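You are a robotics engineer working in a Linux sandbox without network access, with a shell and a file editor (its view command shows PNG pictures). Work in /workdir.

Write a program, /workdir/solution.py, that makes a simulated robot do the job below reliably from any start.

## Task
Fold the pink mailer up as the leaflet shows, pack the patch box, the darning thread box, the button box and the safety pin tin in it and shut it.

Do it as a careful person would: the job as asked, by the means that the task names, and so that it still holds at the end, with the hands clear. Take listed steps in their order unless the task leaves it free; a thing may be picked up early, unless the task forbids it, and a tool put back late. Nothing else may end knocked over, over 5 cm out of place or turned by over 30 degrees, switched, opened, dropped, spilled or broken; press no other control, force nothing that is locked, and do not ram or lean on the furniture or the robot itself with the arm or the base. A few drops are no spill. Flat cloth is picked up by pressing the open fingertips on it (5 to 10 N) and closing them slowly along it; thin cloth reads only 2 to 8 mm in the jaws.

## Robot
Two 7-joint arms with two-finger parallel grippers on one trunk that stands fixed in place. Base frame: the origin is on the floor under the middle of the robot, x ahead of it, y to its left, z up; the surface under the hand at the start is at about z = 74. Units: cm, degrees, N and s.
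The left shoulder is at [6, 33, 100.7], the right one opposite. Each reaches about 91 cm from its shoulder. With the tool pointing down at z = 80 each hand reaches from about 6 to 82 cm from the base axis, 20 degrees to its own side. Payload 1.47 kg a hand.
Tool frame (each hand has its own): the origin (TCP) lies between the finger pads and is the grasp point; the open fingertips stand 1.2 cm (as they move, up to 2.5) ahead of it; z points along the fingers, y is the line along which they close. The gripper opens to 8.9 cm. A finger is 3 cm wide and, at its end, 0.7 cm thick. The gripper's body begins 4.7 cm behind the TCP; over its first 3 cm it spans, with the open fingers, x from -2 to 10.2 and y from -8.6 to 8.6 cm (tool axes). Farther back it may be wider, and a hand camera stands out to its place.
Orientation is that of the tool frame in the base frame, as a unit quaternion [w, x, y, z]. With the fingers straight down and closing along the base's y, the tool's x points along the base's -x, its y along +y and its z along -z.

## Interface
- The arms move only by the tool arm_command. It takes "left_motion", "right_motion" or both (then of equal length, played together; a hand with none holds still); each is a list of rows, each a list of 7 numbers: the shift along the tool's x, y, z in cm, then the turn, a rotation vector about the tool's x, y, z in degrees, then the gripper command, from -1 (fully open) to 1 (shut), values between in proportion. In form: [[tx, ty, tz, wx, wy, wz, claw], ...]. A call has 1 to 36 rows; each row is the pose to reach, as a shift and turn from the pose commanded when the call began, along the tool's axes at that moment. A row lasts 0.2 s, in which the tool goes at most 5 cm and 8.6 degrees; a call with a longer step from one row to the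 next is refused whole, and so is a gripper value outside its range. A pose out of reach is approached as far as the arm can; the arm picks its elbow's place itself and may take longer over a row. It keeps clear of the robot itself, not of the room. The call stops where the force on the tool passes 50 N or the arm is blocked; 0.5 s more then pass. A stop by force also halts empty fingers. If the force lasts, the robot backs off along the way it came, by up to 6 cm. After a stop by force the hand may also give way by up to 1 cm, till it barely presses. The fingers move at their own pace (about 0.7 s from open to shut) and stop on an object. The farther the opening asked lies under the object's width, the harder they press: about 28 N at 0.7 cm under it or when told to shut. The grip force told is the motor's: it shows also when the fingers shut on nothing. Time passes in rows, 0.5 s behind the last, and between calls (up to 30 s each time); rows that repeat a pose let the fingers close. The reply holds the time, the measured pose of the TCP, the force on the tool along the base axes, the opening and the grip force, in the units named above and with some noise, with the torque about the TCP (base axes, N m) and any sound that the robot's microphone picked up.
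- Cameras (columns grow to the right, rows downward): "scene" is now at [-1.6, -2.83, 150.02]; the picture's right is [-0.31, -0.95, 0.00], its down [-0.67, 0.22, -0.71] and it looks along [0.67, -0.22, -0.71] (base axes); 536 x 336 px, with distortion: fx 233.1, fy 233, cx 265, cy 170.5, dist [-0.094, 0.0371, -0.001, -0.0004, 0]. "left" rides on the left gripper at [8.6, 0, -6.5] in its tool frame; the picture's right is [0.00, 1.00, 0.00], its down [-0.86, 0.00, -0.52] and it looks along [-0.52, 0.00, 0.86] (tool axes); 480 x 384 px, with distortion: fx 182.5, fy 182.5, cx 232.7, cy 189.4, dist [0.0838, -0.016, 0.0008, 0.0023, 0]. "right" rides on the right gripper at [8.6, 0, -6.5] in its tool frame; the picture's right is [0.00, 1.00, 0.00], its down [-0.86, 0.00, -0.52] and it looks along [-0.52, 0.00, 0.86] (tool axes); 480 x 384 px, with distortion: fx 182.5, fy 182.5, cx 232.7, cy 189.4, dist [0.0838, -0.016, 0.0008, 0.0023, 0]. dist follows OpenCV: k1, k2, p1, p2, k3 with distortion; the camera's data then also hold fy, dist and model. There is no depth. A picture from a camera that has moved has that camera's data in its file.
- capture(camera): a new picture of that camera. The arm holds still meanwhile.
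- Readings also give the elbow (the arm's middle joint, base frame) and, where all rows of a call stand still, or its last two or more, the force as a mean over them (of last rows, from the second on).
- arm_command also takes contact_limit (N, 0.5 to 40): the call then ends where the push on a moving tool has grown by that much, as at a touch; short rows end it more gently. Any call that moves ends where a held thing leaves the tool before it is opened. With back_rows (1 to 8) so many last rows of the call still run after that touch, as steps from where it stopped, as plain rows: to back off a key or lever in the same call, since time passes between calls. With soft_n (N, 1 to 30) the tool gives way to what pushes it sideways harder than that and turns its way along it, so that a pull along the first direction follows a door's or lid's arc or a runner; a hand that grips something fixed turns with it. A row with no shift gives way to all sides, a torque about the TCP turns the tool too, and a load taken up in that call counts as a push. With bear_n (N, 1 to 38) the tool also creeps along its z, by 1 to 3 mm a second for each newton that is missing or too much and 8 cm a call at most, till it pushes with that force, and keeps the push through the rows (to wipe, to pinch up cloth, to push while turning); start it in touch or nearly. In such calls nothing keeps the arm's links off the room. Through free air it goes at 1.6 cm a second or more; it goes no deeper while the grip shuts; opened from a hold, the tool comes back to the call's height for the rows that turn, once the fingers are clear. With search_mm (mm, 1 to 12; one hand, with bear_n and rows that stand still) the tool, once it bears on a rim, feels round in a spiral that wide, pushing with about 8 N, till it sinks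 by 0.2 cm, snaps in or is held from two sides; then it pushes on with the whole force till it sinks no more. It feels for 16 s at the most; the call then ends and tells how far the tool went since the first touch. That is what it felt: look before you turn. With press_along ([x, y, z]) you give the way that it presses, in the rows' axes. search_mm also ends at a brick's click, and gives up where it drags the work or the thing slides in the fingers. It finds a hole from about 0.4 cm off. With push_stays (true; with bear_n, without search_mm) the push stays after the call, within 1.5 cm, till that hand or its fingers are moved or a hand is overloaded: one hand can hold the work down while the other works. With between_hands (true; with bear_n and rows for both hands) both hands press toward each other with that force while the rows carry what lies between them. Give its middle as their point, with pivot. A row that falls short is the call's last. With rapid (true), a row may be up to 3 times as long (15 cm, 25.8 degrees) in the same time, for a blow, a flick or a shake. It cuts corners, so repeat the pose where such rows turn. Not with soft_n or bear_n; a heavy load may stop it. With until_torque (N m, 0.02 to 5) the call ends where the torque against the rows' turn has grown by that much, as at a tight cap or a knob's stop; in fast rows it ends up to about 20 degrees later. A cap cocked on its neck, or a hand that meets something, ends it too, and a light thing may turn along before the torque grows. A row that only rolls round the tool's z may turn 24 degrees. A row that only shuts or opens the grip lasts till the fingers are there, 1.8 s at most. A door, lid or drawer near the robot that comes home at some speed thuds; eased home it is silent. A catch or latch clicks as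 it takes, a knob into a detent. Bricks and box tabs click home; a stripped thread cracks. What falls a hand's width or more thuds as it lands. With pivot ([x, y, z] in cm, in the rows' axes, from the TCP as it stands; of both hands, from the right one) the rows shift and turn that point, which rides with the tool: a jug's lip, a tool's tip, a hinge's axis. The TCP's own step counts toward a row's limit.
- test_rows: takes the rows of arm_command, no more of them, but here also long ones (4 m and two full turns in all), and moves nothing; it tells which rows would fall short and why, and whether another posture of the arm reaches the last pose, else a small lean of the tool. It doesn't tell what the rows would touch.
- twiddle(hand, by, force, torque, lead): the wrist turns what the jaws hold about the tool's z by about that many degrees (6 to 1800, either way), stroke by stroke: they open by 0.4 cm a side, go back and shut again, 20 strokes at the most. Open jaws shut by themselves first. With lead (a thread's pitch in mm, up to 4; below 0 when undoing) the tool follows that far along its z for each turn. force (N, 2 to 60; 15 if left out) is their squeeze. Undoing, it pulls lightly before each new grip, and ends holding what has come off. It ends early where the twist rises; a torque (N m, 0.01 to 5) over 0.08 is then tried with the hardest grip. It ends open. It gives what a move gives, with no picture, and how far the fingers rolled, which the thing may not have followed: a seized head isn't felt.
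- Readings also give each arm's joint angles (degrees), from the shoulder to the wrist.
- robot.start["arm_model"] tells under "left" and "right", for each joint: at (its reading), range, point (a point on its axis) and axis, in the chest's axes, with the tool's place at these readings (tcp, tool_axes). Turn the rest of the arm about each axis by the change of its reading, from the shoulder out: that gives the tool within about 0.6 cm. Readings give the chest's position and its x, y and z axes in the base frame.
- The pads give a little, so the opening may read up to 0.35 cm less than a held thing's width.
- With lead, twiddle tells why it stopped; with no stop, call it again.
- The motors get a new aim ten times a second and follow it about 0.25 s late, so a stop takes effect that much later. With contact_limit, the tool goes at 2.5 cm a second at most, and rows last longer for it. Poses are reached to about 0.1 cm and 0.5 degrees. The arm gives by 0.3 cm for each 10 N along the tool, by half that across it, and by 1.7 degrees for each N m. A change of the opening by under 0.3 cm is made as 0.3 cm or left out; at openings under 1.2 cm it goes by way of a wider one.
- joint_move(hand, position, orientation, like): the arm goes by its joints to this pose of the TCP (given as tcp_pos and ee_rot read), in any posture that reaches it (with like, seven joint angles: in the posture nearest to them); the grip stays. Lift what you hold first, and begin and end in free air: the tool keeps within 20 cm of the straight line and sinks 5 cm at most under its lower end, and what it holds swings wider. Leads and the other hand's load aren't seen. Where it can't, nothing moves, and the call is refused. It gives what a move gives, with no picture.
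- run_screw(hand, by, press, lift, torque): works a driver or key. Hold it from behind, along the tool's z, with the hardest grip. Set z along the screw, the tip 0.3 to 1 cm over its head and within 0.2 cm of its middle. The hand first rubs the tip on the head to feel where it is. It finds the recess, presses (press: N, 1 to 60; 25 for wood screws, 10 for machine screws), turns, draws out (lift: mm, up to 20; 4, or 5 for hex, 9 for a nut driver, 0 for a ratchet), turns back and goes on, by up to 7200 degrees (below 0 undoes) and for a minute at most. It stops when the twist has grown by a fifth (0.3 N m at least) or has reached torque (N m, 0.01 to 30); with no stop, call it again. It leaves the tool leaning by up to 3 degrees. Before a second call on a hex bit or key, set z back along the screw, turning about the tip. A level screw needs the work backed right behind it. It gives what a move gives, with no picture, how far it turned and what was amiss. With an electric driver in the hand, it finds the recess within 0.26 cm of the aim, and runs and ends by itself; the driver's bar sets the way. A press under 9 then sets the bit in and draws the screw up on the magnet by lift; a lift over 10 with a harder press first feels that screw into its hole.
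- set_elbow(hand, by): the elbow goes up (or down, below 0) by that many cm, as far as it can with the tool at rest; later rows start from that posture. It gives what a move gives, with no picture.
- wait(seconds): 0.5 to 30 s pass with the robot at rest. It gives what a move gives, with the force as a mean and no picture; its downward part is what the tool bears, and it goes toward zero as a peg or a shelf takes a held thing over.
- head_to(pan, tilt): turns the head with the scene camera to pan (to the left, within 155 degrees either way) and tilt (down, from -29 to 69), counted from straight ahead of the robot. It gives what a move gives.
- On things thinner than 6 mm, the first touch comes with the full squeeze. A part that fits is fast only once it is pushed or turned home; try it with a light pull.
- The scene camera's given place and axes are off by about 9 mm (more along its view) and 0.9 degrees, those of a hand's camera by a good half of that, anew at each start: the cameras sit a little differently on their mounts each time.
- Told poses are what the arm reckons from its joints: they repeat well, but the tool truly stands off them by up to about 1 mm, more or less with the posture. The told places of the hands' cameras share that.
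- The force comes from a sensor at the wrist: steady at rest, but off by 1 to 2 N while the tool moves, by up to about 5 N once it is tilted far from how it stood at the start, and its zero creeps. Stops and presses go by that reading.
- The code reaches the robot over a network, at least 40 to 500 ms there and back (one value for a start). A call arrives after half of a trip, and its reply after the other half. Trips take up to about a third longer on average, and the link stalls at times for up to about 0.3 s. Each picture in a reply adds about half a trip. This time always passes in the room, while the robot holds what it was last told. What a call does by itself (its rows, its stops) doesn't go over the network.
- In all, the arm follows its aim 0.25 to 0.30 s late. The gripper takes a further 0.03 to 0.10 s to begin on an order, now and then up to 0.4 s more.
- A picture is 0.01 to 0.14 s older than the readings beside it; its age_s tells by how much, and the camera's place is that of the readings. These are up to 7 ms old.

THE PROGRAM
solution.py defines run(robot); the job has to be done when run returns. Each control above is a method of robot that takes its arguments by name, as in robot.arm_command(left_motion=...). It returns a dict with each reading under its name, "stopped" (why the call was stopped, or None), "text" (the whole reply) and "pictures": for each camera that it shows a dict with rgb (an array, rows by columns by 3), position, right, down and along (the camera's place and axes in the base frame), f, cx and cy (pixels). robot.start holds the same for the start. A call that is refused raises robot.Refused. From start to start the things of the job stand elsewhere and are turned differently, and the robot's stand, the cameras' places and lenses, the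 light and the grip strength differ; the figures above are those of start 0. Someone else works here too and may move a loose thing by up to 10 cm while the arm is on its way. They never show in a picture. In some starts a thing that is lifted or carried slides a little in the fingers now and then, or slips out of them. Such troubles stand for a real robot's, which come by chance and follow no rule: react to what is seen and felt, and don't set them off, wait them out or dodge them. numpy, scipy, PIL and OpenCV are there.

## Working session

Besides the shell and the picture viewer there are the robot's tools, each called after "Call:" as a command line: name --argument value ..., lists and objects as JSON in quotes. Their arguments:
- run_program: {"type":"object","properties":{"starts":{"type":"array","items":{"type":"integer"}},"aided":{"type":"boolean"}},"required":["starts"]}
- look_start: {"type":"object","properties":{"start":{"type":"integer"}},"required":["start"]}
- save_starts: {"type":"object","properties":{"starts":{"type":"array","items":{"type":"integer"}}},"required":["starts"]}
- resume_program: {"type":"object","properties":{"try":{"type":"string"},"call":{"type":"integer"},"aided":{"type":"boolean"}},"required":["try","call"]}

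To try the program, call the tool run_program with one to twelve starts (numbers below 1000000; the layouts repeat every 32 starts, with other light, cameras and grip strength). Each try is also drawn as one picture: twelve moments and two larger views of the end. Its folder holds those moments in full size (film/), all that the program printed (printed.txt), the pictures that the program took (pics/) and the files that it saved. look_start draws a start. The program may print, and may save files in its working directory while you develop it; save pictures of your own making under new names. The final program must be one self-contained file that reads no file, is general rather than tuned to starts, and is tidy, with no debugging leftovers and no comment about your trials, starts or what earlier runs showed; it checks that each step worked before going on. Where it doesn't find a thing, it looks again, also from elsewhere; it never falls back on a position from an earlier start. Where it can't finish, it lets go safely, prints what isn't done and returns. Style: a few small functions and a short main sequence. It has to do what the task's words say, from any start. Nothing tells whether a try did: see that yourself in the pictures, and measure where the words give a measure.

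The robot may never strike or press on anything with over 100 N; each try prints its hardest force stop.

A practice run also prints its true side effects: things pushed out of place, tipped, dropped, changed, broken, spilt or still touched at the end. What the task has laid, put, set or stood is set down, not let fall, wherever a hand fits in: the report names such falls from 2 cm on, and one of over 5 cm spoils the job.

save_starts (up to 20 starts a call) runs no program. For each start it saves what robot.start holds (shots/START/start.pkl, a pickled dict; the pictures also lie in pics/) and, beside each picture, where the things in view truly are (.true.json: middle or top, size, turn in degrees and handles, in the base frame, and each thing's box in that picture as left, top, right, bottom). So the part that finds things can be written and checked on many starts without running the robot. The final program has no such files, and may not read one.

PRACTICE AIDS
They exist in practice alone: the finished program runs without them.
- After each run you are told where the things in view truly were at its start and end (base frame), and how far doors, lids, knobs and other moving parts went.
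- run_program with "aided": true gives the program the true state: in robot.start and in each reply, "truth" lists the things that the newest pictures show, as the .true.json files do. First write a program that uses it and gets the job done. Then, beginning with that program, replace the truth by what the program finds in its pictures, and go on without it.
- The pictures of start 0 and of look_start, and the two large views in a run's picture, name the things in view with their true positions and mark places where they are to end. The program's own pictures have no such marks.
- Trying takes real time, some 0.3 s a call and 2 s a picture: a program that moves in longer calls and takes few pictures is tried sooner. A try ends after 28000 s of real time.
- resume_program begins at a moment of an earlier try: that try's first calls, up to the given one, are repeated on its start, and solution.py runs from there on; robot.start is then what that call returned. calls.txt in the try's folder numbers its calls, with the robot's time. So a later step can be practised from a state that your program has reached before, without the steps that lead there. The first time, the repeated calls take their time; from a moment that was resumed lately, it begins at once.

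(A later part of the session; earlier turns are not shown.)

View /workdir/tmp/m.png

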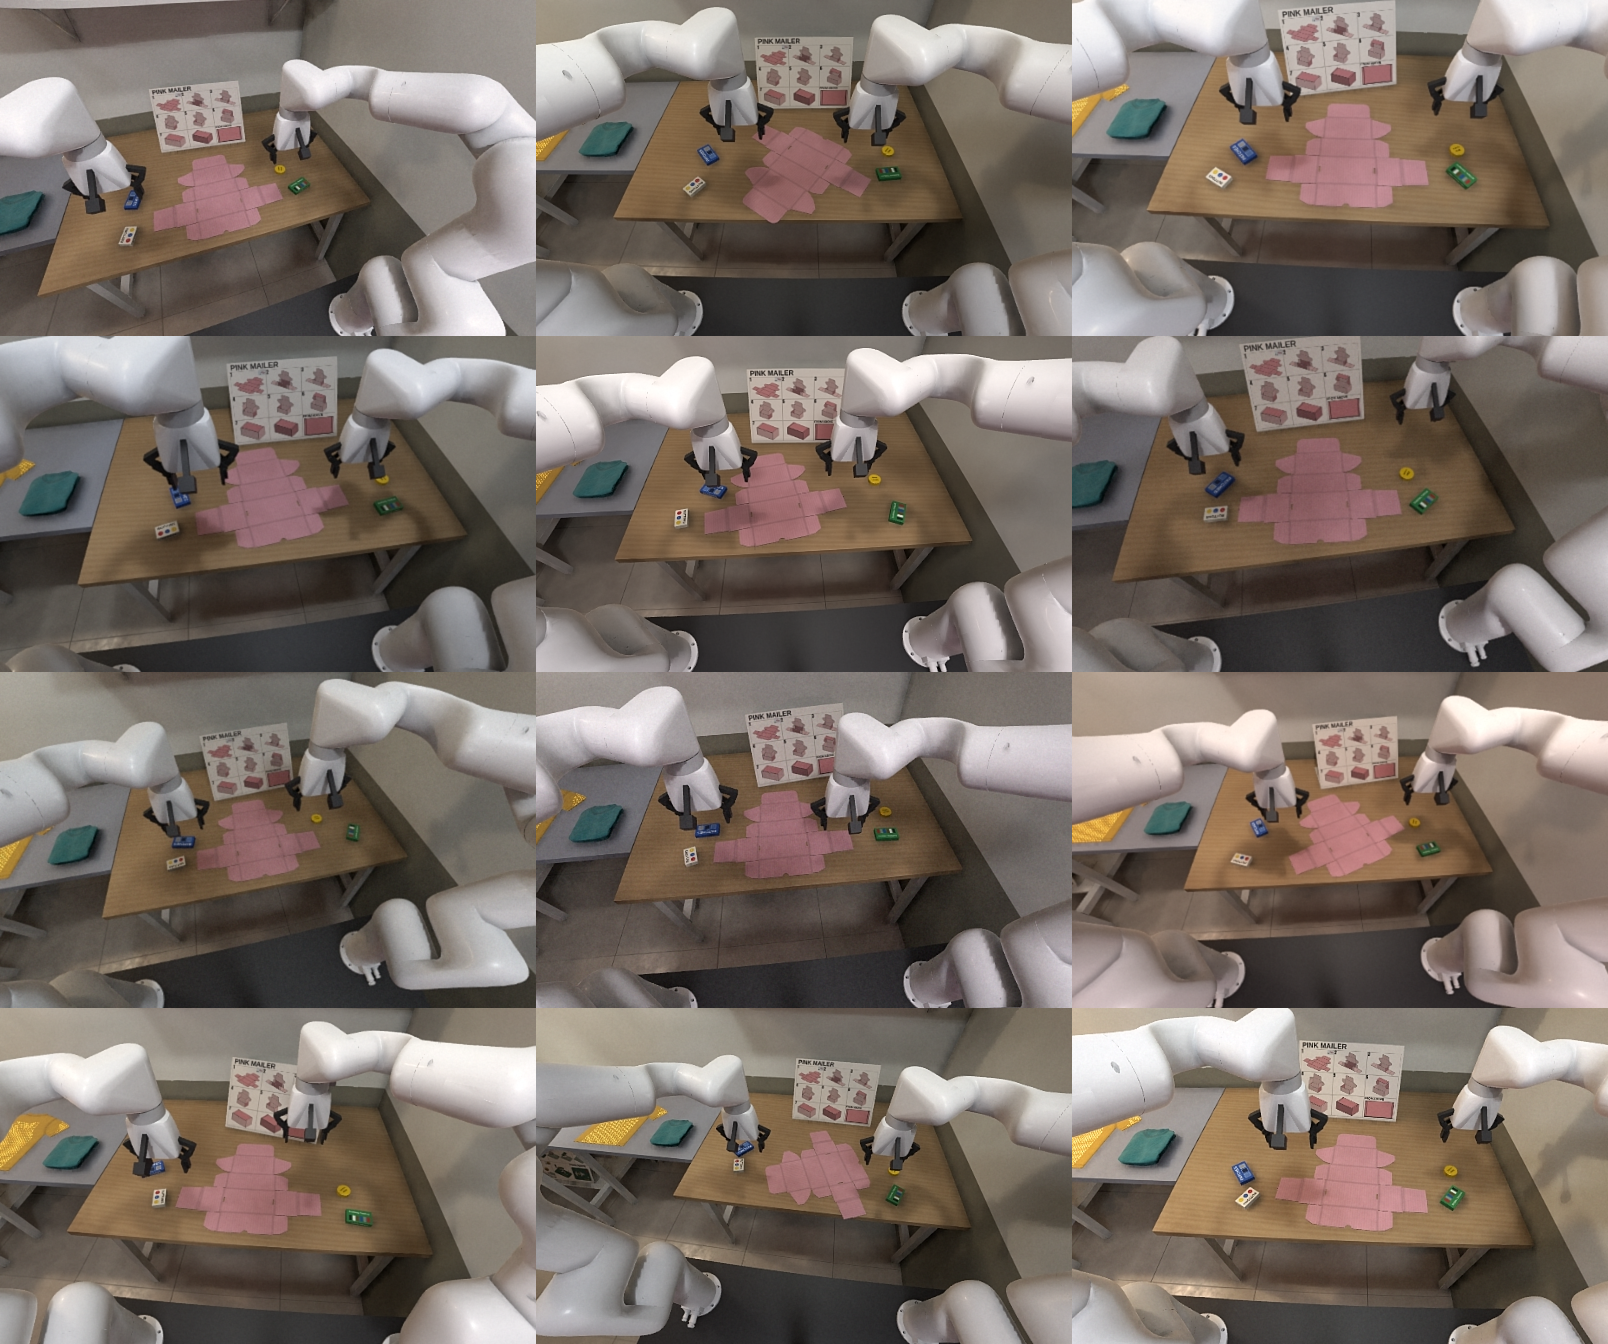

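View /workdir/tmp/s0.png

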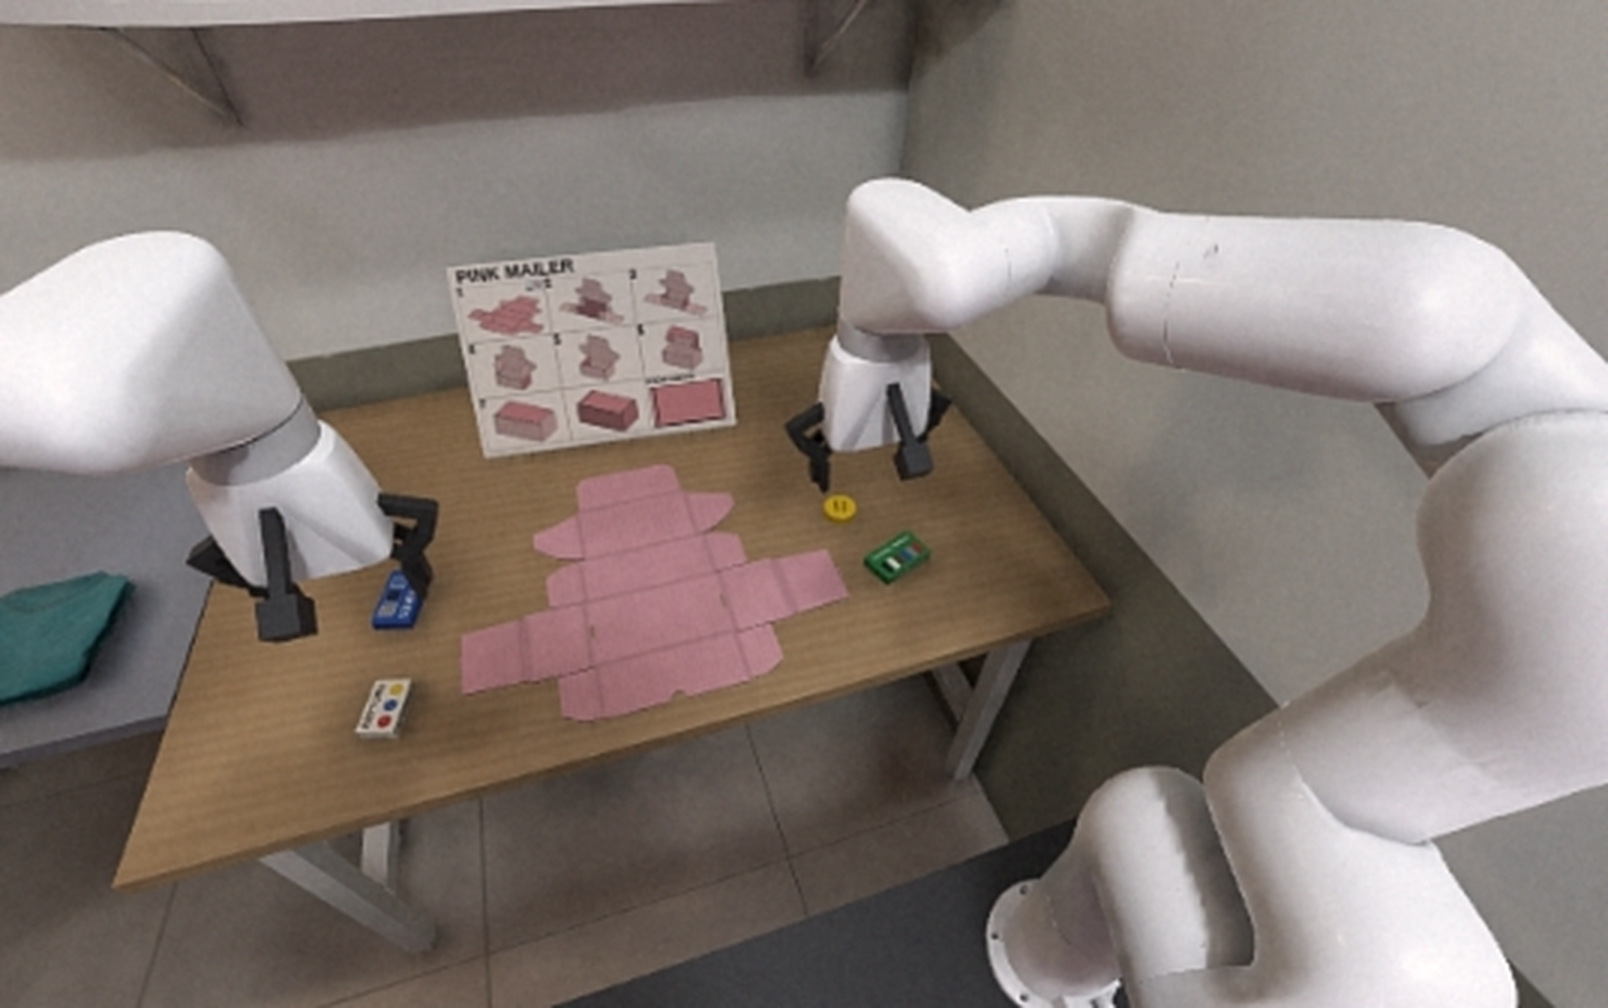

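```bash
cd /workdir; python3 -c "
import pickle,numpy as np
from PIL import Image, ImageDraw
ims=[]
for s in range(12,32):
    d=pickle.load(open(f'shots/{s}/start.pkl','rb'))
    im=Image.fromarray(d['pictures']['scene']['rgb']); ImageDraw.Draw(im).text((5,5),str(s),fill=(255,255,0))
    ims.append(np.array(im))
Image.fromarray(np.vstack([np.hstack(ims[i*4:i*4+4]) for i in range(5)])).save('tmp/m.png')
import json
names={}
for s in range(32):
    for c in ['scene','left','right']:
        d=json.load(open(f'shots/{s}/pics/000_{c}.true.json'))
        for t in d['things']: names.setdefault(t['name'],[]).append(s)
for n,v in names.items(): print(n,sorted(set(v)))
"
```

```text
pink mailer [0, 1, 2, 3, 4, 5, 6, 7, 8, 9, 10, 11, 12, 13, 14, 15, 16, 17, 18, 19, 20, 21, 22, 23, 24, 25, 26, 27, 28, 29, 30, 31]
patch box [0, 1, 2, 3, 4, 5, 6, 7, 8, 9, 10, 11, 12, 13, 14, 15, 16, 17, 18, 19, 20, 21, 22, 23, 24, 25, 26, 27, 28, 29, 30, 31]
pink mailer inside [0, 1, 2, 3, 4, 5, 6, 7, 8, 9, 10, 11, 12, 13, 14, 15, 16, 17, 18, 19, 20, 21, 22, 23, 24, 25, 26, 27, 28, 29, 30, 31]
darning thread box [0, 1, 2, 3, 4, 5, 6, 7, 8, 9, 10, 11, 12, 13, 14, 15, 16, 17, 18, 19, 20, 21, 22, 23, 24, 25, 26, 27, 28, 29, 30, 31]
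button box [0, 1, 2, 3, 4, 5, 6, 7, 8, 9, 10, 11, 12, 13, 14, 15, 16, 17, 18, 19, 20, 21, 22, 23, 24, 25, 26, 27, 28, 29, 30, 31]
safety pin tin [0, 1, 2, 3, 4, 5, 6, 7, 8, 9, 10, 11, 12, 13, 14, 15, 16, 17, 18, 19, 20, 21, 22, 23, 24, 25, 26, 27, 28, 29, 30, 31]
pink mailer right inner wall [0, 2, 3, 4, 5, 6, 7, 8, 9, 11, 13, 14, 15, 16, 17, 19, 20, 21, 22, 23, 24, 25, 26, 27, 29, 30, 31]
pink mailer right wall top [0, 2, 3, 4, 5, 6, 7, 8, 9, 11, 12, 13, 14, 15, 16, 17, 19, 20, 21, 22, 23, 24, 25, 26, 27, 29, 30, 31]
pink mailer right front ear [0, 2, 3, 4, 6, 7, 8, 9, 11, 13, 14, 15, 17, 19, 20, 21, 22, 23, 24, 25, 26, 27, 29, 30]
pink mailer right outer wall [0, 2, 3, 4, 5, 6, 7, 8, 9, 11, 13, 14, 15, 16, 17, 19, 20, 21, 22, 23, 24, 25, 26, 27, 29, 30, 31]
pink mailer left front ear [0, 1, 2, 3, 4, 5, 6, 7, 8, 9, 10, 11, 14, 15, 16, 17, 18, 19, 20, 21, 22, 23, 24, 25, 27, 28, 29, 30]
pink mailer right back ear [0, 2, 3, 5, 7, 9, 11, 12, 13, 14, 16, 17, 19, 20, 21, 25, 26, 27, 29, 30, 31]
pink mailer left inner wall [0, 1, 2, 3, 4, 5, 6, 7, 8, 9, 10, 11, 12, 15, 16, 17, 18, 19, 20, 21, 22, 23, 24, 25, 27, 28, 30, 31]
pink mailer left wall top [0, 1, 2, 3, 4, 5, 6, 7, 8, 9, 10, 11, 12, 14, 15, 16, 17, 18, 19, 20, 21, 22, 23, 24, 25, 27, 28, 30, 31]
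pink mailer front wall [0, 3, 4, 6, 7, 8, 10, 14, 15, 16, 19, 20, 21, 22, 23, 24, 25, 26, 27, 29, 30]
pink mailer left outer wall [0, 1, 2, 4, 5, 6, 7, 8, 9, 10, 11, 14, 15, 16, 17, 18, 20, 21, 22, 23, 24, 25, 27, 28, 30, 31]
pink mailer tuck flap [1, 10, 12, 13, 18, 26, 28]
pink mailer left back ear [1, 2, 4, 5, 6, 8, 10, 12, 15, 18, 22, 23, 24, 28, 31]
pink mailer lid [1, 10, 12, 13, 18, 26, 28, 29]
pink mailer right lid wing [1, 5, 9, 10, 11, 12, 13, 14, 16, 17, 18, 26, 28, 29, 31]
pink mailer left lid wing [1, 10, 12, 13, 18, 28, 31]
pink mailer back wall [1, 3, 12, 13, 18, 19, 26, 28, 29]
```

View /workdir/tmp/m.png

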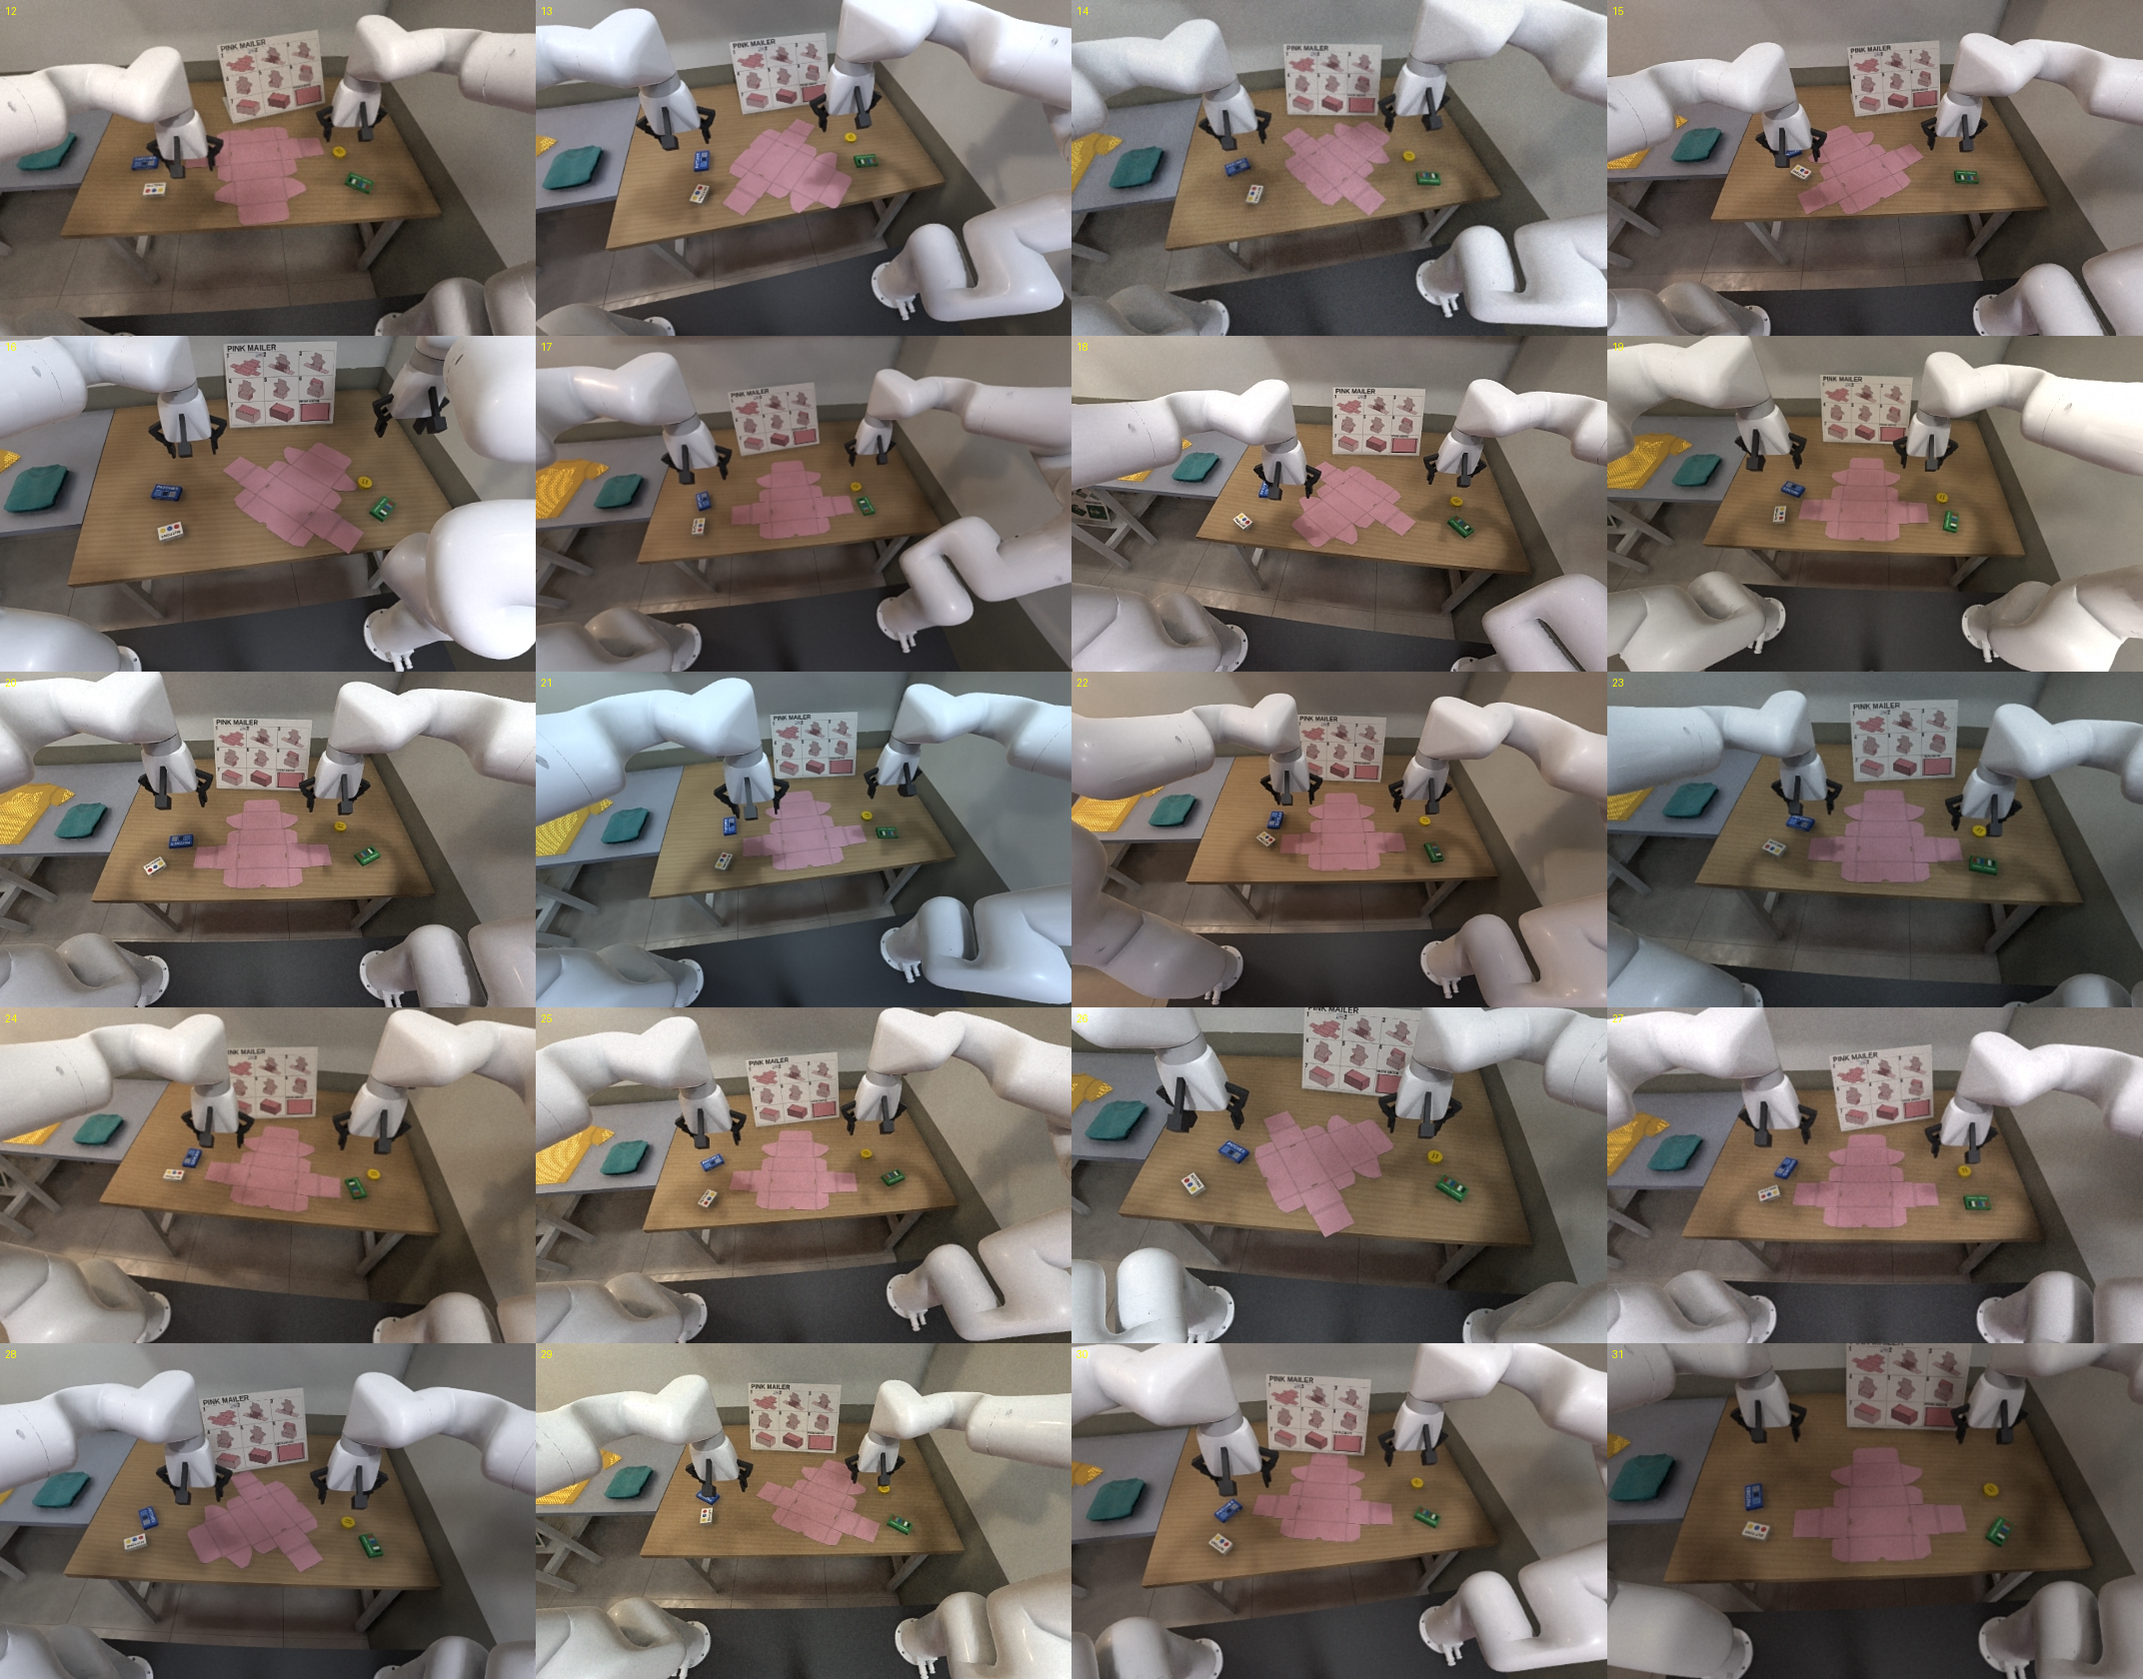

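```bash
cd /workdir; cat > tmp/geo.py <<'E'
import json,numpy as np
acc={}
for s in range(32):
    T={}
    for c in ['scene','left','right']:
        d=json.load(open(f'shots/{s}/pics/000_{c}.true.json'))
        for t in d['things']: T[t['name']]=t
    m=T['pink mailer']; c=np.array(m['centre']); 
    a=np.radians(m['yaw']+90)
    # refine yaw
    for n in ['pink mailer left outer wall','pink mailer right outer wall']:
        if n in T:
            ax=np.array(T[n]['axis'])*(1 if 'left' in n else -1)
            a=np.arctan2(ax[1],ax[0])
    R=np.array([[np.cos(a),-np.sin(a),0],[np.sin(a),np.cos(a),0],[0,0,1]])
    for n,t in T.items():
        if 'moves' in t:
            e=acc.setdefault(n,{'c':[],'p':[],'a':[],'h':[],'so':t['shut_open'],'k':t.keys()})
            e['c'].append(R.T@(t['centre']-c)); e['p'].append(R.T@(t['pivot']-c)); e['a'].append(R.T@t['axis'])
            if 'handles' in t: e['h'].append(R.T@(t['handles'][0]-c))
np.set_printoptions(precision=2,suppress=True)
for n,e in acc.items():
    print(n[12:].ljust(20),'c',np.mean(e['c'],0),'p',np.mean(e['p'],0),'a',np.mean(e['a'],0),'h',np.mean(e['h'],0) if e['h'] else None,e['so'])
E
python3 tmp/geo.py
```

```text
right inner wall     c [ -0.02 -21.48   0.  ] p [ -0.02 -17.7    0.  ] a [-1.  0.  0.] h [ -0.02 -24.5    0.  ] [90.0, 0.0]
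right wall top       c [ -0.01 -17.38   0.  ] p [ -0.01 -17.01   0.  ] a [-1. -0.  0.] h None [90.0, 0.0]
right front ear      c [ -8.84 -11.27   0.  ] p [-9.09 -8.98  0.  ] a [-1.  0.  0.] h [ -8.49 -12.91   0.  ] [90.0, 0.0]
right outer wall     c [ -0.02 -13.19   0.  ] p [-0.01 -9.32  0.  ] a [-1.  0.  0.] h None [90.0, 0.0]
left front ear       c [-8.85 11.3   0.  ] p [-9.08  9.01  0.  ] a [1. 0. 0.] h [-8.47 12.97  0.  ] [90.0, 0.0]
right back ear       c [  8.86 -11.29   0.  ] p [ 9.07 -9.    0.  ] a [-1. -0.  0.] h [  8.48 -12.93   0.  ] [90.0, 0.0]
left inner wall      c [ 0.01 21.49  0.  ] p [ 0.01 17.71  0.  ] a [1. 0. 0.] h [ 0.01 24.52  0.  ] [90.0, 0.0]
left wall top        c [ 0.01 17.4   0.  ] p [ 0.   17.04  0.  ] a [1. 0. 0.] h None [90.0, 0.0]
front wall           c [-8.97  0.01  0.  ] p [-5.13  0.01  0.  ] a [0. 1. 0.] h None [90.0, 0.0]
left outer wall      c [ 0.01 13.2   0.  ] p [0.   9.33 0.  ] a [1. 0. 0.] h None [90.0, 0.0]
tuck flap            c [26.34  0.01  0.  ] p [22.84  0.02  0.  ] a [ 0. -1.  0.] h [29.04  0.    0.  ] [90.0, 0.0]
left back ear        c [ 8.85 11.28  0.  ] p [9.09 9.   0.  ] a [1. 0. 0.] h [ 8.5  12.96  0.  ] [90.0, 0.0]
lid                  c [17.88  0.02  0.  ] p [12.88  0.01  0.  ] a [ 0. -1.  0.] h None [90.0, 0.0]
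right lid wing       c [ 17.7  -11.03   0.  ] p [17.68 -8.21  0.  ] a [-1. -0.  0.] h [ 18.16 -14.2    0.  ] [90.0, 0.0]
left lid wing        c [17.74 11.07  0.  ] p [17.71  8.24  0.  ] a [1. 0. 0.] h [18.99 14.2   0.  ] [90.0, 0.0]
back wall            c [ 9.03 -0.    0.  ] p [5.16 0.01 0.  ] a [ 0. -1.  0.] h None [90.0, 0.0]
```

```bash
cd /workdir; mkdir -p dev; cat > dev/lib0.py <<'E'
import numpy as np, cv2, pickle
from scipy.spatial.transform import Rotation as Rot
np.set_printoptions(precision=2, suppress=True, linewidth=200)
DOWN = np.array([[-1.,0,0],[0,1,0],[0,0,-1]])
def rot(ax,deg):
    return Rot.from_euler(ax,deg,degrees=True).as_matrix()
def q2R(q): return Rot.from_quat([q[1],q[2],q[3],q[0]]).as_matrix()
def R2q(R):
    q=Rot.from_matrix(R).as_quat(); return [q[3],q[0],q[1],q[2]]
class Bot:
    def __init__(s,robot):
        s.r=robot; s.last=robot.start; s.cmd={}; s.claw={}
        for h in ('left','right'):
            s.cmd[h]=s.pose(h); s.claw[h]=float(np.clip(1-2*s.last[h+'_width']/8.9,-1,1))
    def pose(s,h): return np.array(s.last[h+'_tcp_pos'],float), q2R(s.last[h+'_ee_rot'])
    def line(s,a,b,n):
        rv=Rot.from_matrix(a[1].T@b[1]).as_rotvec()
        return [(a[0]+(b[0]-a[0])*t, a[1]@Rot.from_rotvec(rv*t).as_matrix()) for t in np.arange(1,n+1)/n]
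    def nrows(s,a,b,v,w):
        return int(max(1,np.ceil(max(np.linalg.norm(a[0]-b[0])/v, np.degrees(Rot.from_matrix(a[1].T@b[1]).magnitude())/w))))
    def go(s,left=None,right=None,v=4.,w=7.,claw=None,**kw):
        tg={h:(np.array(t[0],float),t[1]) for h,t in (('left',left),('right',right)) if t is not None}
        n=max(s.nrows(s.cmd[h],t,v,w) for h,t in tg.items())
        if claw is not None:
            for h in tg: s.claw[h]=claw
        return s.play({h:s.line(s.cmd[h],t,n) for h,t in tg.items()},**kw)
    def play(s,paths,**kw):
        n=len(next(iter(paths.values())))
        for i in range(0,n,36):
            a={}
            for h,P in paths.items():
                p0,R0=s.cmd[h]
                a[h+'_motion']=[[*map(float,R0.T@(q[0]-p0)),*map(float,Rot.from_matrix(R0.T@q[1]).as_rotvec(degrees=True)),float(q[2] if len(q)>2 else s.claw[h])] for q in P[i:i+36]]
            s.last=s.r.arm_command(**a,**kw)
            for h,P in paths.items():
                q=P[i:i+36][-1]
                s.cmd[h]=s.pose(h) if s.last['stopped'] else (q[0],q[1])
                if len(q)>2: s.claw[h]=q[2]
            if s.last['stopped']:
                print('STOPPED',s.last['stopped']); break
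        return s.last
    def cap(s,c):
        r=s.r.capture(camera=c); return r['pictures'][c]
E
cat > dev/e1.py <<'E'
def run(robot):
    b=Bot(robot)
    r=b.go(right=([45,-40,105],DOWN)); print(r['text']); print(r.keys(), r['pictures'].keys())
    b.go(left=([55,-5,105],rot('y',-25)@DOWN)); b.cap('left')
    b.go(left=([68,-5,100],rot('y',-35)@DOWN)); b.cap('left')
    r=b.go(left=([74,-5,97],rot('y',-35)@DOWN)); b.cap('left'); print(r['text'])
    b.cap('scene')
    for p in ([45,-5,92],[62,-5,90],[40,10,85],[40,-20,85]):
        b.go(left=(p,rot('y',31)@DOWN)); b.cap('left')
    for t in b.last.get('truth',[]): print(t)
E
cat dev/lib0.py dev/e1.py > solution.py
```

```text
(no output)
```

Call:
run_program --starts '[31]' --aided true

```text
start 31: the program ran to its end; ended at 21 s after 16 calls; force stops 0; side effects: none; picture: runs/004_start31/film.png
truly, at the start (base frame, cm): pink mailer middle [41.8, -5.0, 74.1], turned -90.0 degrees; patch box middle [51.7, 33.8, 74.8], turned 12.0 degrees; pink mailer inside top [42.2, -5.0, 74.3], turned -90.0 degrees; darning thread box middle [36.4, -39.7, 74.8], turned -40.0 degrees; button box middle [39.1, 30.8, 74.8], turned 74.0 degrees; safety pin tin middle [51.3, -40.8, 74.8], turned -148.0 degrees; pink mailer left inner wall middle [41.8, 16.5, 74.1], turned to 0.0 degrees (shut 90.0, open 0.0); pink mailer right inner wall middle [41.8, -26.5, 74.1], turned to 0.0 degrees (shut 90.0, open 0.0); pink mailer left wall top middle [41.8, 12.4, 74.1], turned to 0.0 degrees (shut 90.0, open 0.0); pink mailer right wall top middle [41.8, -22.4, 74.1], turned to 0.0 degrees (shut 90.0, open 0.0); pink mailer left back ear middle [50.6, 6.3, 74.1], turned to 0.0 degrees (shut 90.0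, open 0.0); pink mailer right outer wall middle [41.8, -18.2, 74.1], turned to -0.0 degrees (shut 90.0, open 0.0); pink mailer left outer wall middle [41.8, 8.2, 74.1], turned to -0.0 degrees (shut 90.0, open 0.0); pink mailer right back ear middle [50.7, -16.3, 74.1], turned to 0.0 degrees (shut 90.0, open 0.0); pink mailer left lid wing middle [59.5, 6.1, 74.1], turned to 0.0 degrees (shut 90.0, open 0.0); pink mailer right lid wing middle [59.5, -16.0, 74.1], turned to 0.0 degrees (shut 90.0, open 0.0)
truly, at the end (base frame, cm): pink mailer middle [41.8, -5.0, 74.1], turned -90.0 degrees; patch box middle [51.7, 33.8, 74.8], turned 12.0 degrees; pink mailer inside top [42.2, -5.0, 74.3], turned -90.0 degrees; darning thread box middle [36.4, -39.7, 74.8], turned -40.0 degrees; button box middle [39.1, 30.8, 74.8], turned 74.0 degrees; safety pin tin middle [51.3, -40.8, 74.8], turned -148.0 degrees; pink mailer right front ear middle [33.0, -16.3, 74.1], turned to -0.0 degrees (shut 90.0, open 0.0); pink mailer right outer wall middle [41.8, -18.2, 74.1], turned to -0.0 degrees (shut 90.0, open 0.0); pink mailer right wall top middle [41.8, -22.4, 74.1], turned to 0.0 degrees (shut 90.0, open 0.0); pink mailer right inner wall middle [41.8, -26.5, 74.1], turned to 0.0 degrees (shut 90.0, open 0.0); pink mailer front wall middle [32.8, -5.0, 74.1], turned to -0.0 degrees (shut 90.0, open 0.0); pink mailer right back ear middle [50.7, -16.3, 74.1], turned to 0.0 degrees (shut 90.0, open 0.0); pink mailer back wall middle [50.8, -5.0, 74.1], turned to -0.0 degrees (shut 90.0, open 0.0); pink mailer left front ear middle [32.9, 6.3, 74.1], turned to -0.0 degrees (shut 90.0, open 0.0); pink mailer right lid wing middle [59.5, -16.0, 74.1], turned to 0.0 degrees (shut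 90.0, open 0.0); pink mailer left outer wall middle [41.8, 8.2, 74.1], turned to -0.0 degrees (shut 90.0, open 0.0)
truly, parts that move: pink mailer left inner wall turns from 90 (shut) to 0 (open) degrees: 0 at the start, 0 to 0 on the way, 0 at the end; pink mailer right inner wall turns from 90 (shut) to 0 (open) degrees: 0 at the start, 0 to 0 on the way, 0 at the end; pink mailer left wall top turns from 90 (shut) to 0 (open) degrees: 0 at the start, 0 to 0 on the way, 0 at the end; pink mailer right wall top turns from 90 (shut) to 0 (open) degrees: 0 at the start, 0 to 0 on the way, 0 at the end; pink mailer left back ear turns from 90 (shut) to 0 (open) degrees: 0 at the start, 0 to 0 on the way, 0 at the end; pink mailer right outer wall turns from 90 (shut) to 0 (open) degrees: -0 at the start, -0 to -0 on the way, -0 at the end; pink mailer left outer wall turns from 90 (shut) to 0 (open) degrees: -0 at the start, -0 to -0 on the way, -0 at the end; pink mailer right back ear turns from 90 (shut) to 0 (open) degrees: 0 at the start, 0 to 0 on the way, 0 at the end
t_top_z': [74.0, 75.6]}
{'name': 'pink mailer inside', 'top': [42.2, -5.0, 74.3], 'size': [14.2, 7.6], 'yaw': -90.0}
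{'name': 'darning thread box', 'centre': [36.4, -39.7, 74.8], 'size': [8.5, 5.0, 1.7], 'yaw': -40.0, 'tilt': 0, 'foot_top_z': [74.0, 75.7]}
{'name': 'button box', 'centre': [39.1, 30.8, 74.8], 'size': [7.0, 4.4, 1.6], 'yaw': 74.0, 'tilt': 0, 'foot_top_z': [74.0, 75.6]}
{'name': 'safety pin tin', 'centre': [51.3, -40.8, 74.8], 'size': [4.8, 4.8, 1.6], 'yaw': -148.0, 'tilt': 0, 'foot_top_z': [74.0, 75.6]}
{'name': 'pink mailer right front ear', 'centre': [33.0, -16.3, 74.1], 'handles': [[33.3, -17.9, 74.1]], 'moves': 'turns', 'axis': [-1.0, 0.0, 0.0], 'pivot': [32.7, -14.0, 74.1], 'now': -0.0, 'shut_open': [90.0, 0.0]}
{'name': 'pink mailer right outer wall', 'centre': [41.8, -18.2, 74.1], 'moves': 'turns', 'axis': [-1.0, 0.0, 0.0], 'pivot': [41.8, -14.3, 74.1], 'now': -0.0, 'shut_open': [90.0, 0.0]}
{'name': 'pink mailer right wall top', 'centre': [41.8, -22.4, 74.1], 'moves': 'turns', 'axis': [-1.0, 0.0, 0.0], 'pivot': [41.8, -22.0, 74.1], 'now': 0.0, 'shut_open': [90.0, 0.0]}
{'name': 'pink mailer right inner wall', 'centre': [41.8, -26.5, 74.1], 'handles': [[41.8, -29.5, 74.1]], 'moves': 'turns', 'axis': [-1.0, 0.0, 0.0], 'pivot': [41.8, -22.7, 74.1], 'now': 0.0, 'shut_open': [90.0, 0.0]}
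{'name': 'pink mailer front wall', 'centre': [32.8, -5.0, 74.1], 'moves': 'turns', 'axis': [0.0, 1.0, 0.0], 'pivot': [36.7, -5.0, 74.1], 'now': -0.0, 'shut_open': [90.0, 0.0]}
{'name': 'pink mailer right back ear', 'centre': [50.7, -16.3, 74.1], 'handles': [[50.3, -17.9, 74.1]], 'moves': 'turns', 'axis': [-1.0, 0.0, 0.0], 'pivot': [50.9, -14.0, 74.1], 'now': 0.0, 'shut_open': [90.0, 0.0]}
{'name': 'pink mailer back wall', 'centre': [50.8, -5.0, 74.1], 'moves': 'turns', 'axis': [0.0, -1.0, 0.0], 'pivot': [47.0, -5.0, 74.1], 'now': -0.0, 'shut_open': [90.0, 0.0]}
{'name': 'pink mailer left front ear', 'centre': [32.9, 6.3, 74.1], 'handles': [[33.3, 8.0, 74.1]], 'moves': 'turns', 'axis': [1.0, 0.0, 0.0], 'pivot': [32.7, 4.0, 74.1], 'now': -0.0, 'shut_open': [90.0, 0.0]}
{'name': 'pink mailer right lid wing', 'centre': [59.5, -16.0, 74.1], 'handles': [[60.0, -19.2, 74.1]], 'moves': 'turns', 'axis': [-1.0, 0.0, 0.0], 'pivot': [59.5, -13.2, 74.1], 'now': 0.0, 'shut_open': [90.0, 0.0]}
{'name': 'pink mailer left outer wall', 'centre': [41.8, 8.2, 74.1], 'moves': 'turns', 'axis': [1.0, 0.0, 0.0], 'pivot': [41.8, 4.3, 74.1], 'now': -0.0, 'shut_open': [90.0, 0.0]}
```

```bash
cd /workdir; ls runs/004_start31 runs/004_start31/*/; head -70 runs/004_start31/printed.txt; cat runs/004_start31/calls.txt
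```

```text
runs/004_start31:
calls.txt
film
film.png
pics
printed.txt
solution.py

runs/004_start31/film/:
00_0s.png
01_0s.png
02_6s.png
03_6s.png
04_9s.png
05_9s.png
06_14s.png
07_14s.png
08_21s.png
09_21s.png
10_21s.png
11_21s.png

runs/004_start31/pics/:
000_left.json
000_left.png
000_right.json
000_right.png
000_scene.json
000_scene.png
003_left.json
003_left.png
006_left.json
006_left.png
008_left.json
008_left.png
009_scene.json
009_scene.png
011_left.json
011_left.png
014_left.json
014_left.png
016_left.json
016_left.png
019_left.json
019_left.png
clock: 1.5
left_tcp_pos: [51.71, 20.26, 99.33]
left_ee_rot: [-0.001, -0.001, 1.0, 0.0]
left_contact_force: [-0.3, 0.2, 0.1]
left_torque: [-0.04, -0.04, 0.01]
left_width: 8.88
left_gripper_force: 0.0
left_joint angles: [9.6, 0.0, 5.9, 112.5, 0.1, 67.5, -164.4]
left_elbow: [11.1, 31.61, 130.0]
right_tcp_pos: [44.94, -40.06, 105.05]
right_ee_rot: [0.001, -0.001, 1.0, 0.002]
right_contact_force: [-0.2, 0.3, -0.1]
right_torque: [-0.05, -0.02, 0.0]
right_width: 8.88
right_gripper_force: 0.0
right_joint angles: [60.6, -33.9, -54.8, 118.5, -27.1, 83.4, -165.8]
right_elbow: [2.91, -47.1, 126.7]
right joints allow a turn about the tool's z of: [360.0, -40.0]
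chest position: [0.01, 0.0, 100.69]
chest axes: [[1.0, -0.0001, 0.0], [0.0001, 1.0, 0.0], [0.0, 0.0, 1.0]]
head pan, tilt: [-2.4, 58.0]
dict_keys(['stopped', 'text', 'clock', 'left_tcp_pos', 'left_ee_rot', 'left_contact_force', 'left_torque', 'left_width', 'left_gripper_force', 'left_joint angles', 'left_elbow', 'right_tcp_pos', 'right_ee_rot', 'right_contact_force', 'right_torque', 'right_width', 'right_gripper_force', 'right_joint angles', 'right_elbow', "right joints allow a turn about the tool's z of", 'chest position', 'chest axes', 'head pan, tilt', 'truth', 'pictures']) dict_keys([])
clock: 8.3
left_tcp_pos: [73.96, -5.0, 97.0]
left_ee_rot: [0.302, -0.001, 0.953, 0.0]
left_contact_force: [-0.1, -0.1, 0.2]
left_torque: [0.04, 0.04, 0.04]
left_width: 8.88
left_gripper_force: 0.2
left_joint angles: [26.4, 45.2, 11.5, 63.3, -37.0, 46.7, -127.7]
left_elbow: [27.4, 21.21, 117.7]
right_tcp_pos: [44.97, -40.05, 105.03]
right_ee_rot: [0.0, 0.0, 1.0, 0.001]
right_contact_force: [0.0, 0.1, 0.0]
right_torque: [-0.01, 0.0, 0.0]
right_width: 8.88
right_gripper_force: 0.0
right_joint angles: [60.6, -33.7, -54.8, 118.4, -27.1, 83.4, -165.8]
right_elbow: [2.99, -47.09, 126.81]
left joints allow a turn about the tool's z of: [50.0, -340.0]
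chest position: [0.01, 0.0, 100.69]
chest axes: [[1.0, 0.0, 0.0], [0.0, 1.0, 0.0], [0.0, 0.0, 1.0]]
head pan, tilt: [-2.4, 58.0]
{'name': 'pink mailer', 'centre': [41.8, -5.0, 74.1], 'size': [18.6, 10.3, 0.3], 'yaw': -90.0, 'tilt': 0, 'foot_top_z': [74.0, 74.3]}
{'name': 'patch box', 'centre': [51.7, 33.8, 74.8], 'size': [9.0, 5.2, 1.6], 'yaw': 12.0, 'tilt': 0, 'foot_top_z': [74.0, 75.6]}
{'name': 'pink mailer inside', 'top': [42.2, -5.0, 74.3], 'size': [14.2, 7.6], 'yaw': -90.0}
{'name': 'darning thread box', 'centre': [36.4, -39.7, 74.8], 'size': [8.5, 5.0, 1.7], 'yaw': -40.0, 'tilt': 0, 'foot_top_z': [74.0, 75.7]}
{'name': 'button box', 'centre': [39.1, 30.8, 74.8], 'size': [7.0, 4.4, 1.6], 'yaw': 74.0, 'tilt': 0, 'foot_top_z': [74.0, 75.6]}
{'name': 'safety pin tin', 'centre': [51.3, -40.8, 74.8], 'size': [4.8, 4.8, 1.6], 'yaw': -148.0, 'tilt': 0, 'foot_top_z': [74.0, 75.6]}
{'name': 'pink mailer right front ear', 'centre': [33.0, -16.3, 74.1], 'handles': [[33.3, -17.9, 74.1]], 'moves': 'turns', 'axis': [-1.0, 0.0, 0.0], 'pivot': [32.7, -14.0, 74.1], 'now': -0.0, 'shut_open': [90.0, 0.0]}
{'name': 'pink mailer right outer wall', 'centre': [41.8, -18.2, 74.1], 'moves': 'turns', 'axis': [-1.0, 0.0, 0.0], 'pivot': [41.8, -14.3, 74.1], 'now': -0.0, 'shut_open': [90.0, 0.0]}
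{'name': 'pink mailer right wall top', 'centre': [41.8, -22.4, 74.1], 'moves': 'turns', 'axis': [-1.0, 0.0, 0.0], 'pivot': [41.8, -22.0, 74.1], 'now': 0.0, 'shut_open': [90.0, 0.0]}
{'name': 'pink mailer right inner wall', 'centre': [41.8, -26.5, 74.1], 'handles': [[41.8, -29.5, 74.1]], 'moves': 'turns', 'axis': [-1.0, 0.0, 0.0], 'pivot': [41.8, -22.7, 74.1], 'now': 0.0, 'shut_open': [90.0, 0.0]}
{'name': 'pink mailer front wall', 'centre': [32.8, -5.0, 74.1], 'moves': 'turns', 'axis': [0.0, 1.0, 0.0], 'pivot': [36.7, -5.0, 74.1], 'now': -0.0, 'shut_open': [90.0, 0.0]}
{'name': 'pink mailer right back ear', 'centre': [50.7, -16.3, 74.1], 'handles': [[50.3, -17.9, 74.1]], 'moves': 'turns', 'axis': [-1.0, 0.0, 0.0], 'pivot': [50.9, -14.0, 74.1], 'now': 0.0, 'shut_open': [90.0, 0.0]}
{'name': 'pink mailer back wall', 'centre': [50.8, -5.0, 74.1], 'moves': 'turns', 'axis': [0.0, -1.0, 0.0], 'pivot': [47.0, -5.0, 74.1], 'now': -0.0, 'shut_open': [90.0, 0.0]}
{'name': 'pink mailer left front ear', 'centre': [32.9, 6.3, 74.1], 'handles': [[33.3, 8.0, 74.1]], 'moves': 'turns', 'axis': [1.0, 0.0, 0.0], 'pivot': [32.7, 4.0, 74.1], 'now': -0.0, 'shut_open': [90.0, 0.0]}
{'name': 'pink mailer right lid wing', 'centre': [59.5, -16.0, 74.1], 'handles': [[60.0, -19.2, 74.1]], 'moves': 'turns', 'axis': [-1.0, 0.0, 0.0], 'pivot': [59.5, -13.2, 74.1], 'now': 0.0, 'shut_open': [90.0, 0.0]}
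{'name': 'pink mailer left outer wall', 'centre': [41.8, 8.2, 74.1], 'moves': 'turns', 'axis': [1.0, 0.0, 0.0], 'pivot': [41.8, 4.3, 74.1], 'now': -0.0, 'shut_open': [90.0, 0.0]}
1 1.5 s arm_command
2 3.8 s arm_command
3 4.1 s capture
4 6.1 s arm_command
5 6.5 s capture
6 8.3 s arm_command
7 8.6 s capture
8 9.1 s capture
9 12.2 s arm_command
10 12.5 s capture
11 14.4 s arm_command
12 14.7 s capture
13 17.5 s arm_command
14 17.9 s capture
15 20.6 s arm_command
16 20.9 s capture
```

View /workdir/runs/004_start31/film.png

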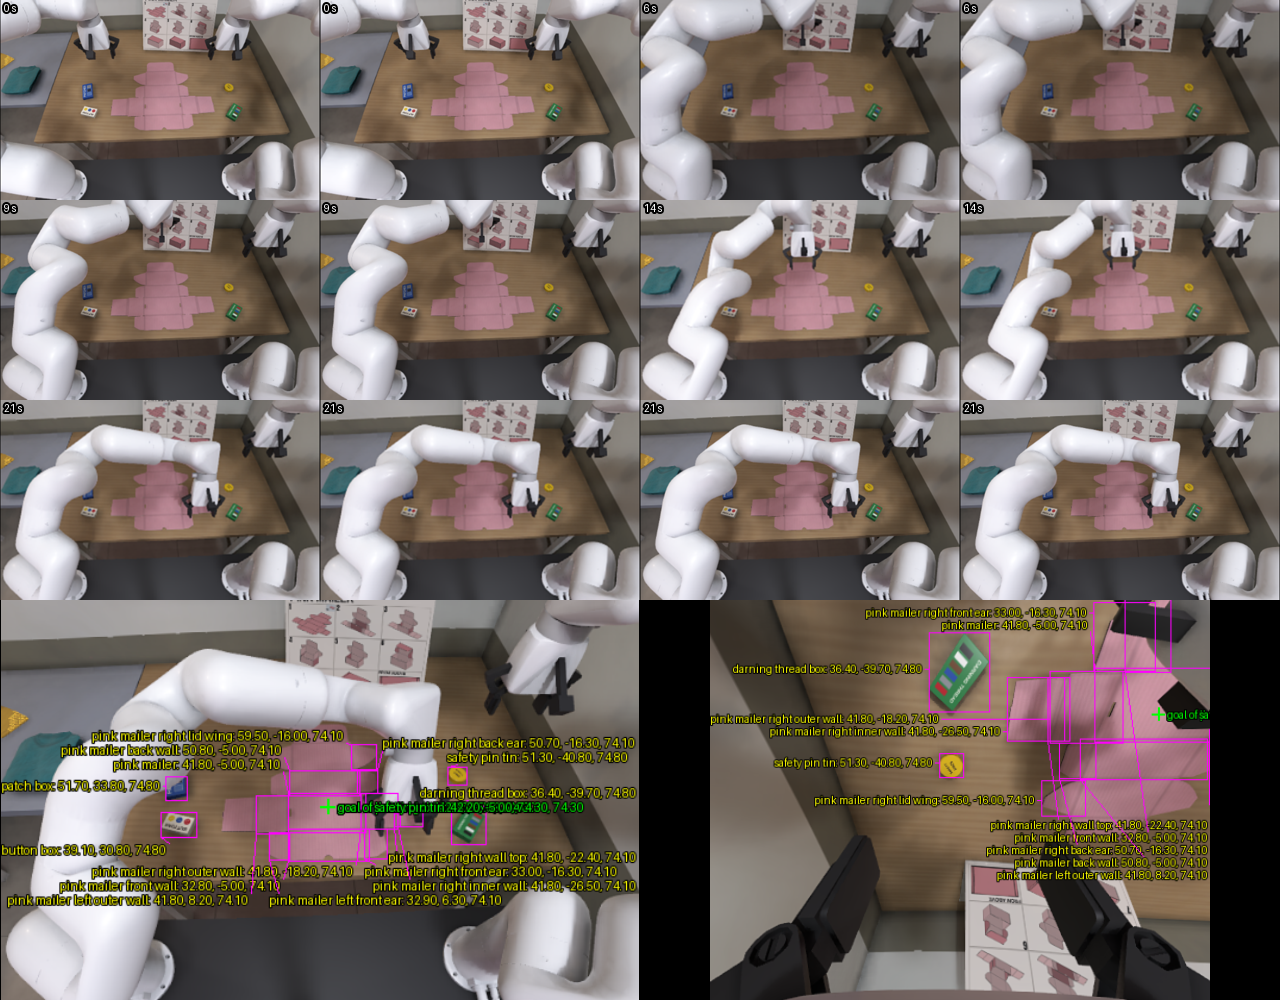

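```bash
cd /workdir; cat > dev/mont.py <<'E'
import sys,numpy as np
from PIL import Image, ImageDraw
# usage: mont.py out cols scale files...
out,cols,sc=sys.argv[1],int(sys.argv[2]),float(sys.argv[3]); fs=sys.argv[4:]
ims=[]
for f in fs:
    im=Image.open(f).convert('RGB')
    if 'left' in f.split('/')[-1] or 'right' in f.split('/')[-1]: im=im.rotate(180)
    im=im.resize((int(im.width*sc),int(im.height*sc)),Image.LANCZOS); ImageDraw.Draw(im).text((3,3),f.split('/')[-1][:-4],fill=(255,255,0)); ims.append(im)
w=max(i.width for i in ims); h=max(i.height for i in ims); rows=(len(ims)+cols-1)//cols
M=Image.new('RGB',(w*cols,h*rows))
for k,i in enumerate(ims): M.paste(i,(k%cols*w,k//cols*h))
M.save(out)
E
P=runs/004_start31/pics; python3 dev/mont.py tmp/a.png 1 3.5 $P/008_left.png;  python3 dev/mont.py tmp/b.png 2 2 $P/011_left.png $P/014_left.png $P/016_left.png $P/019_left.png
```

```text
(no output)
```

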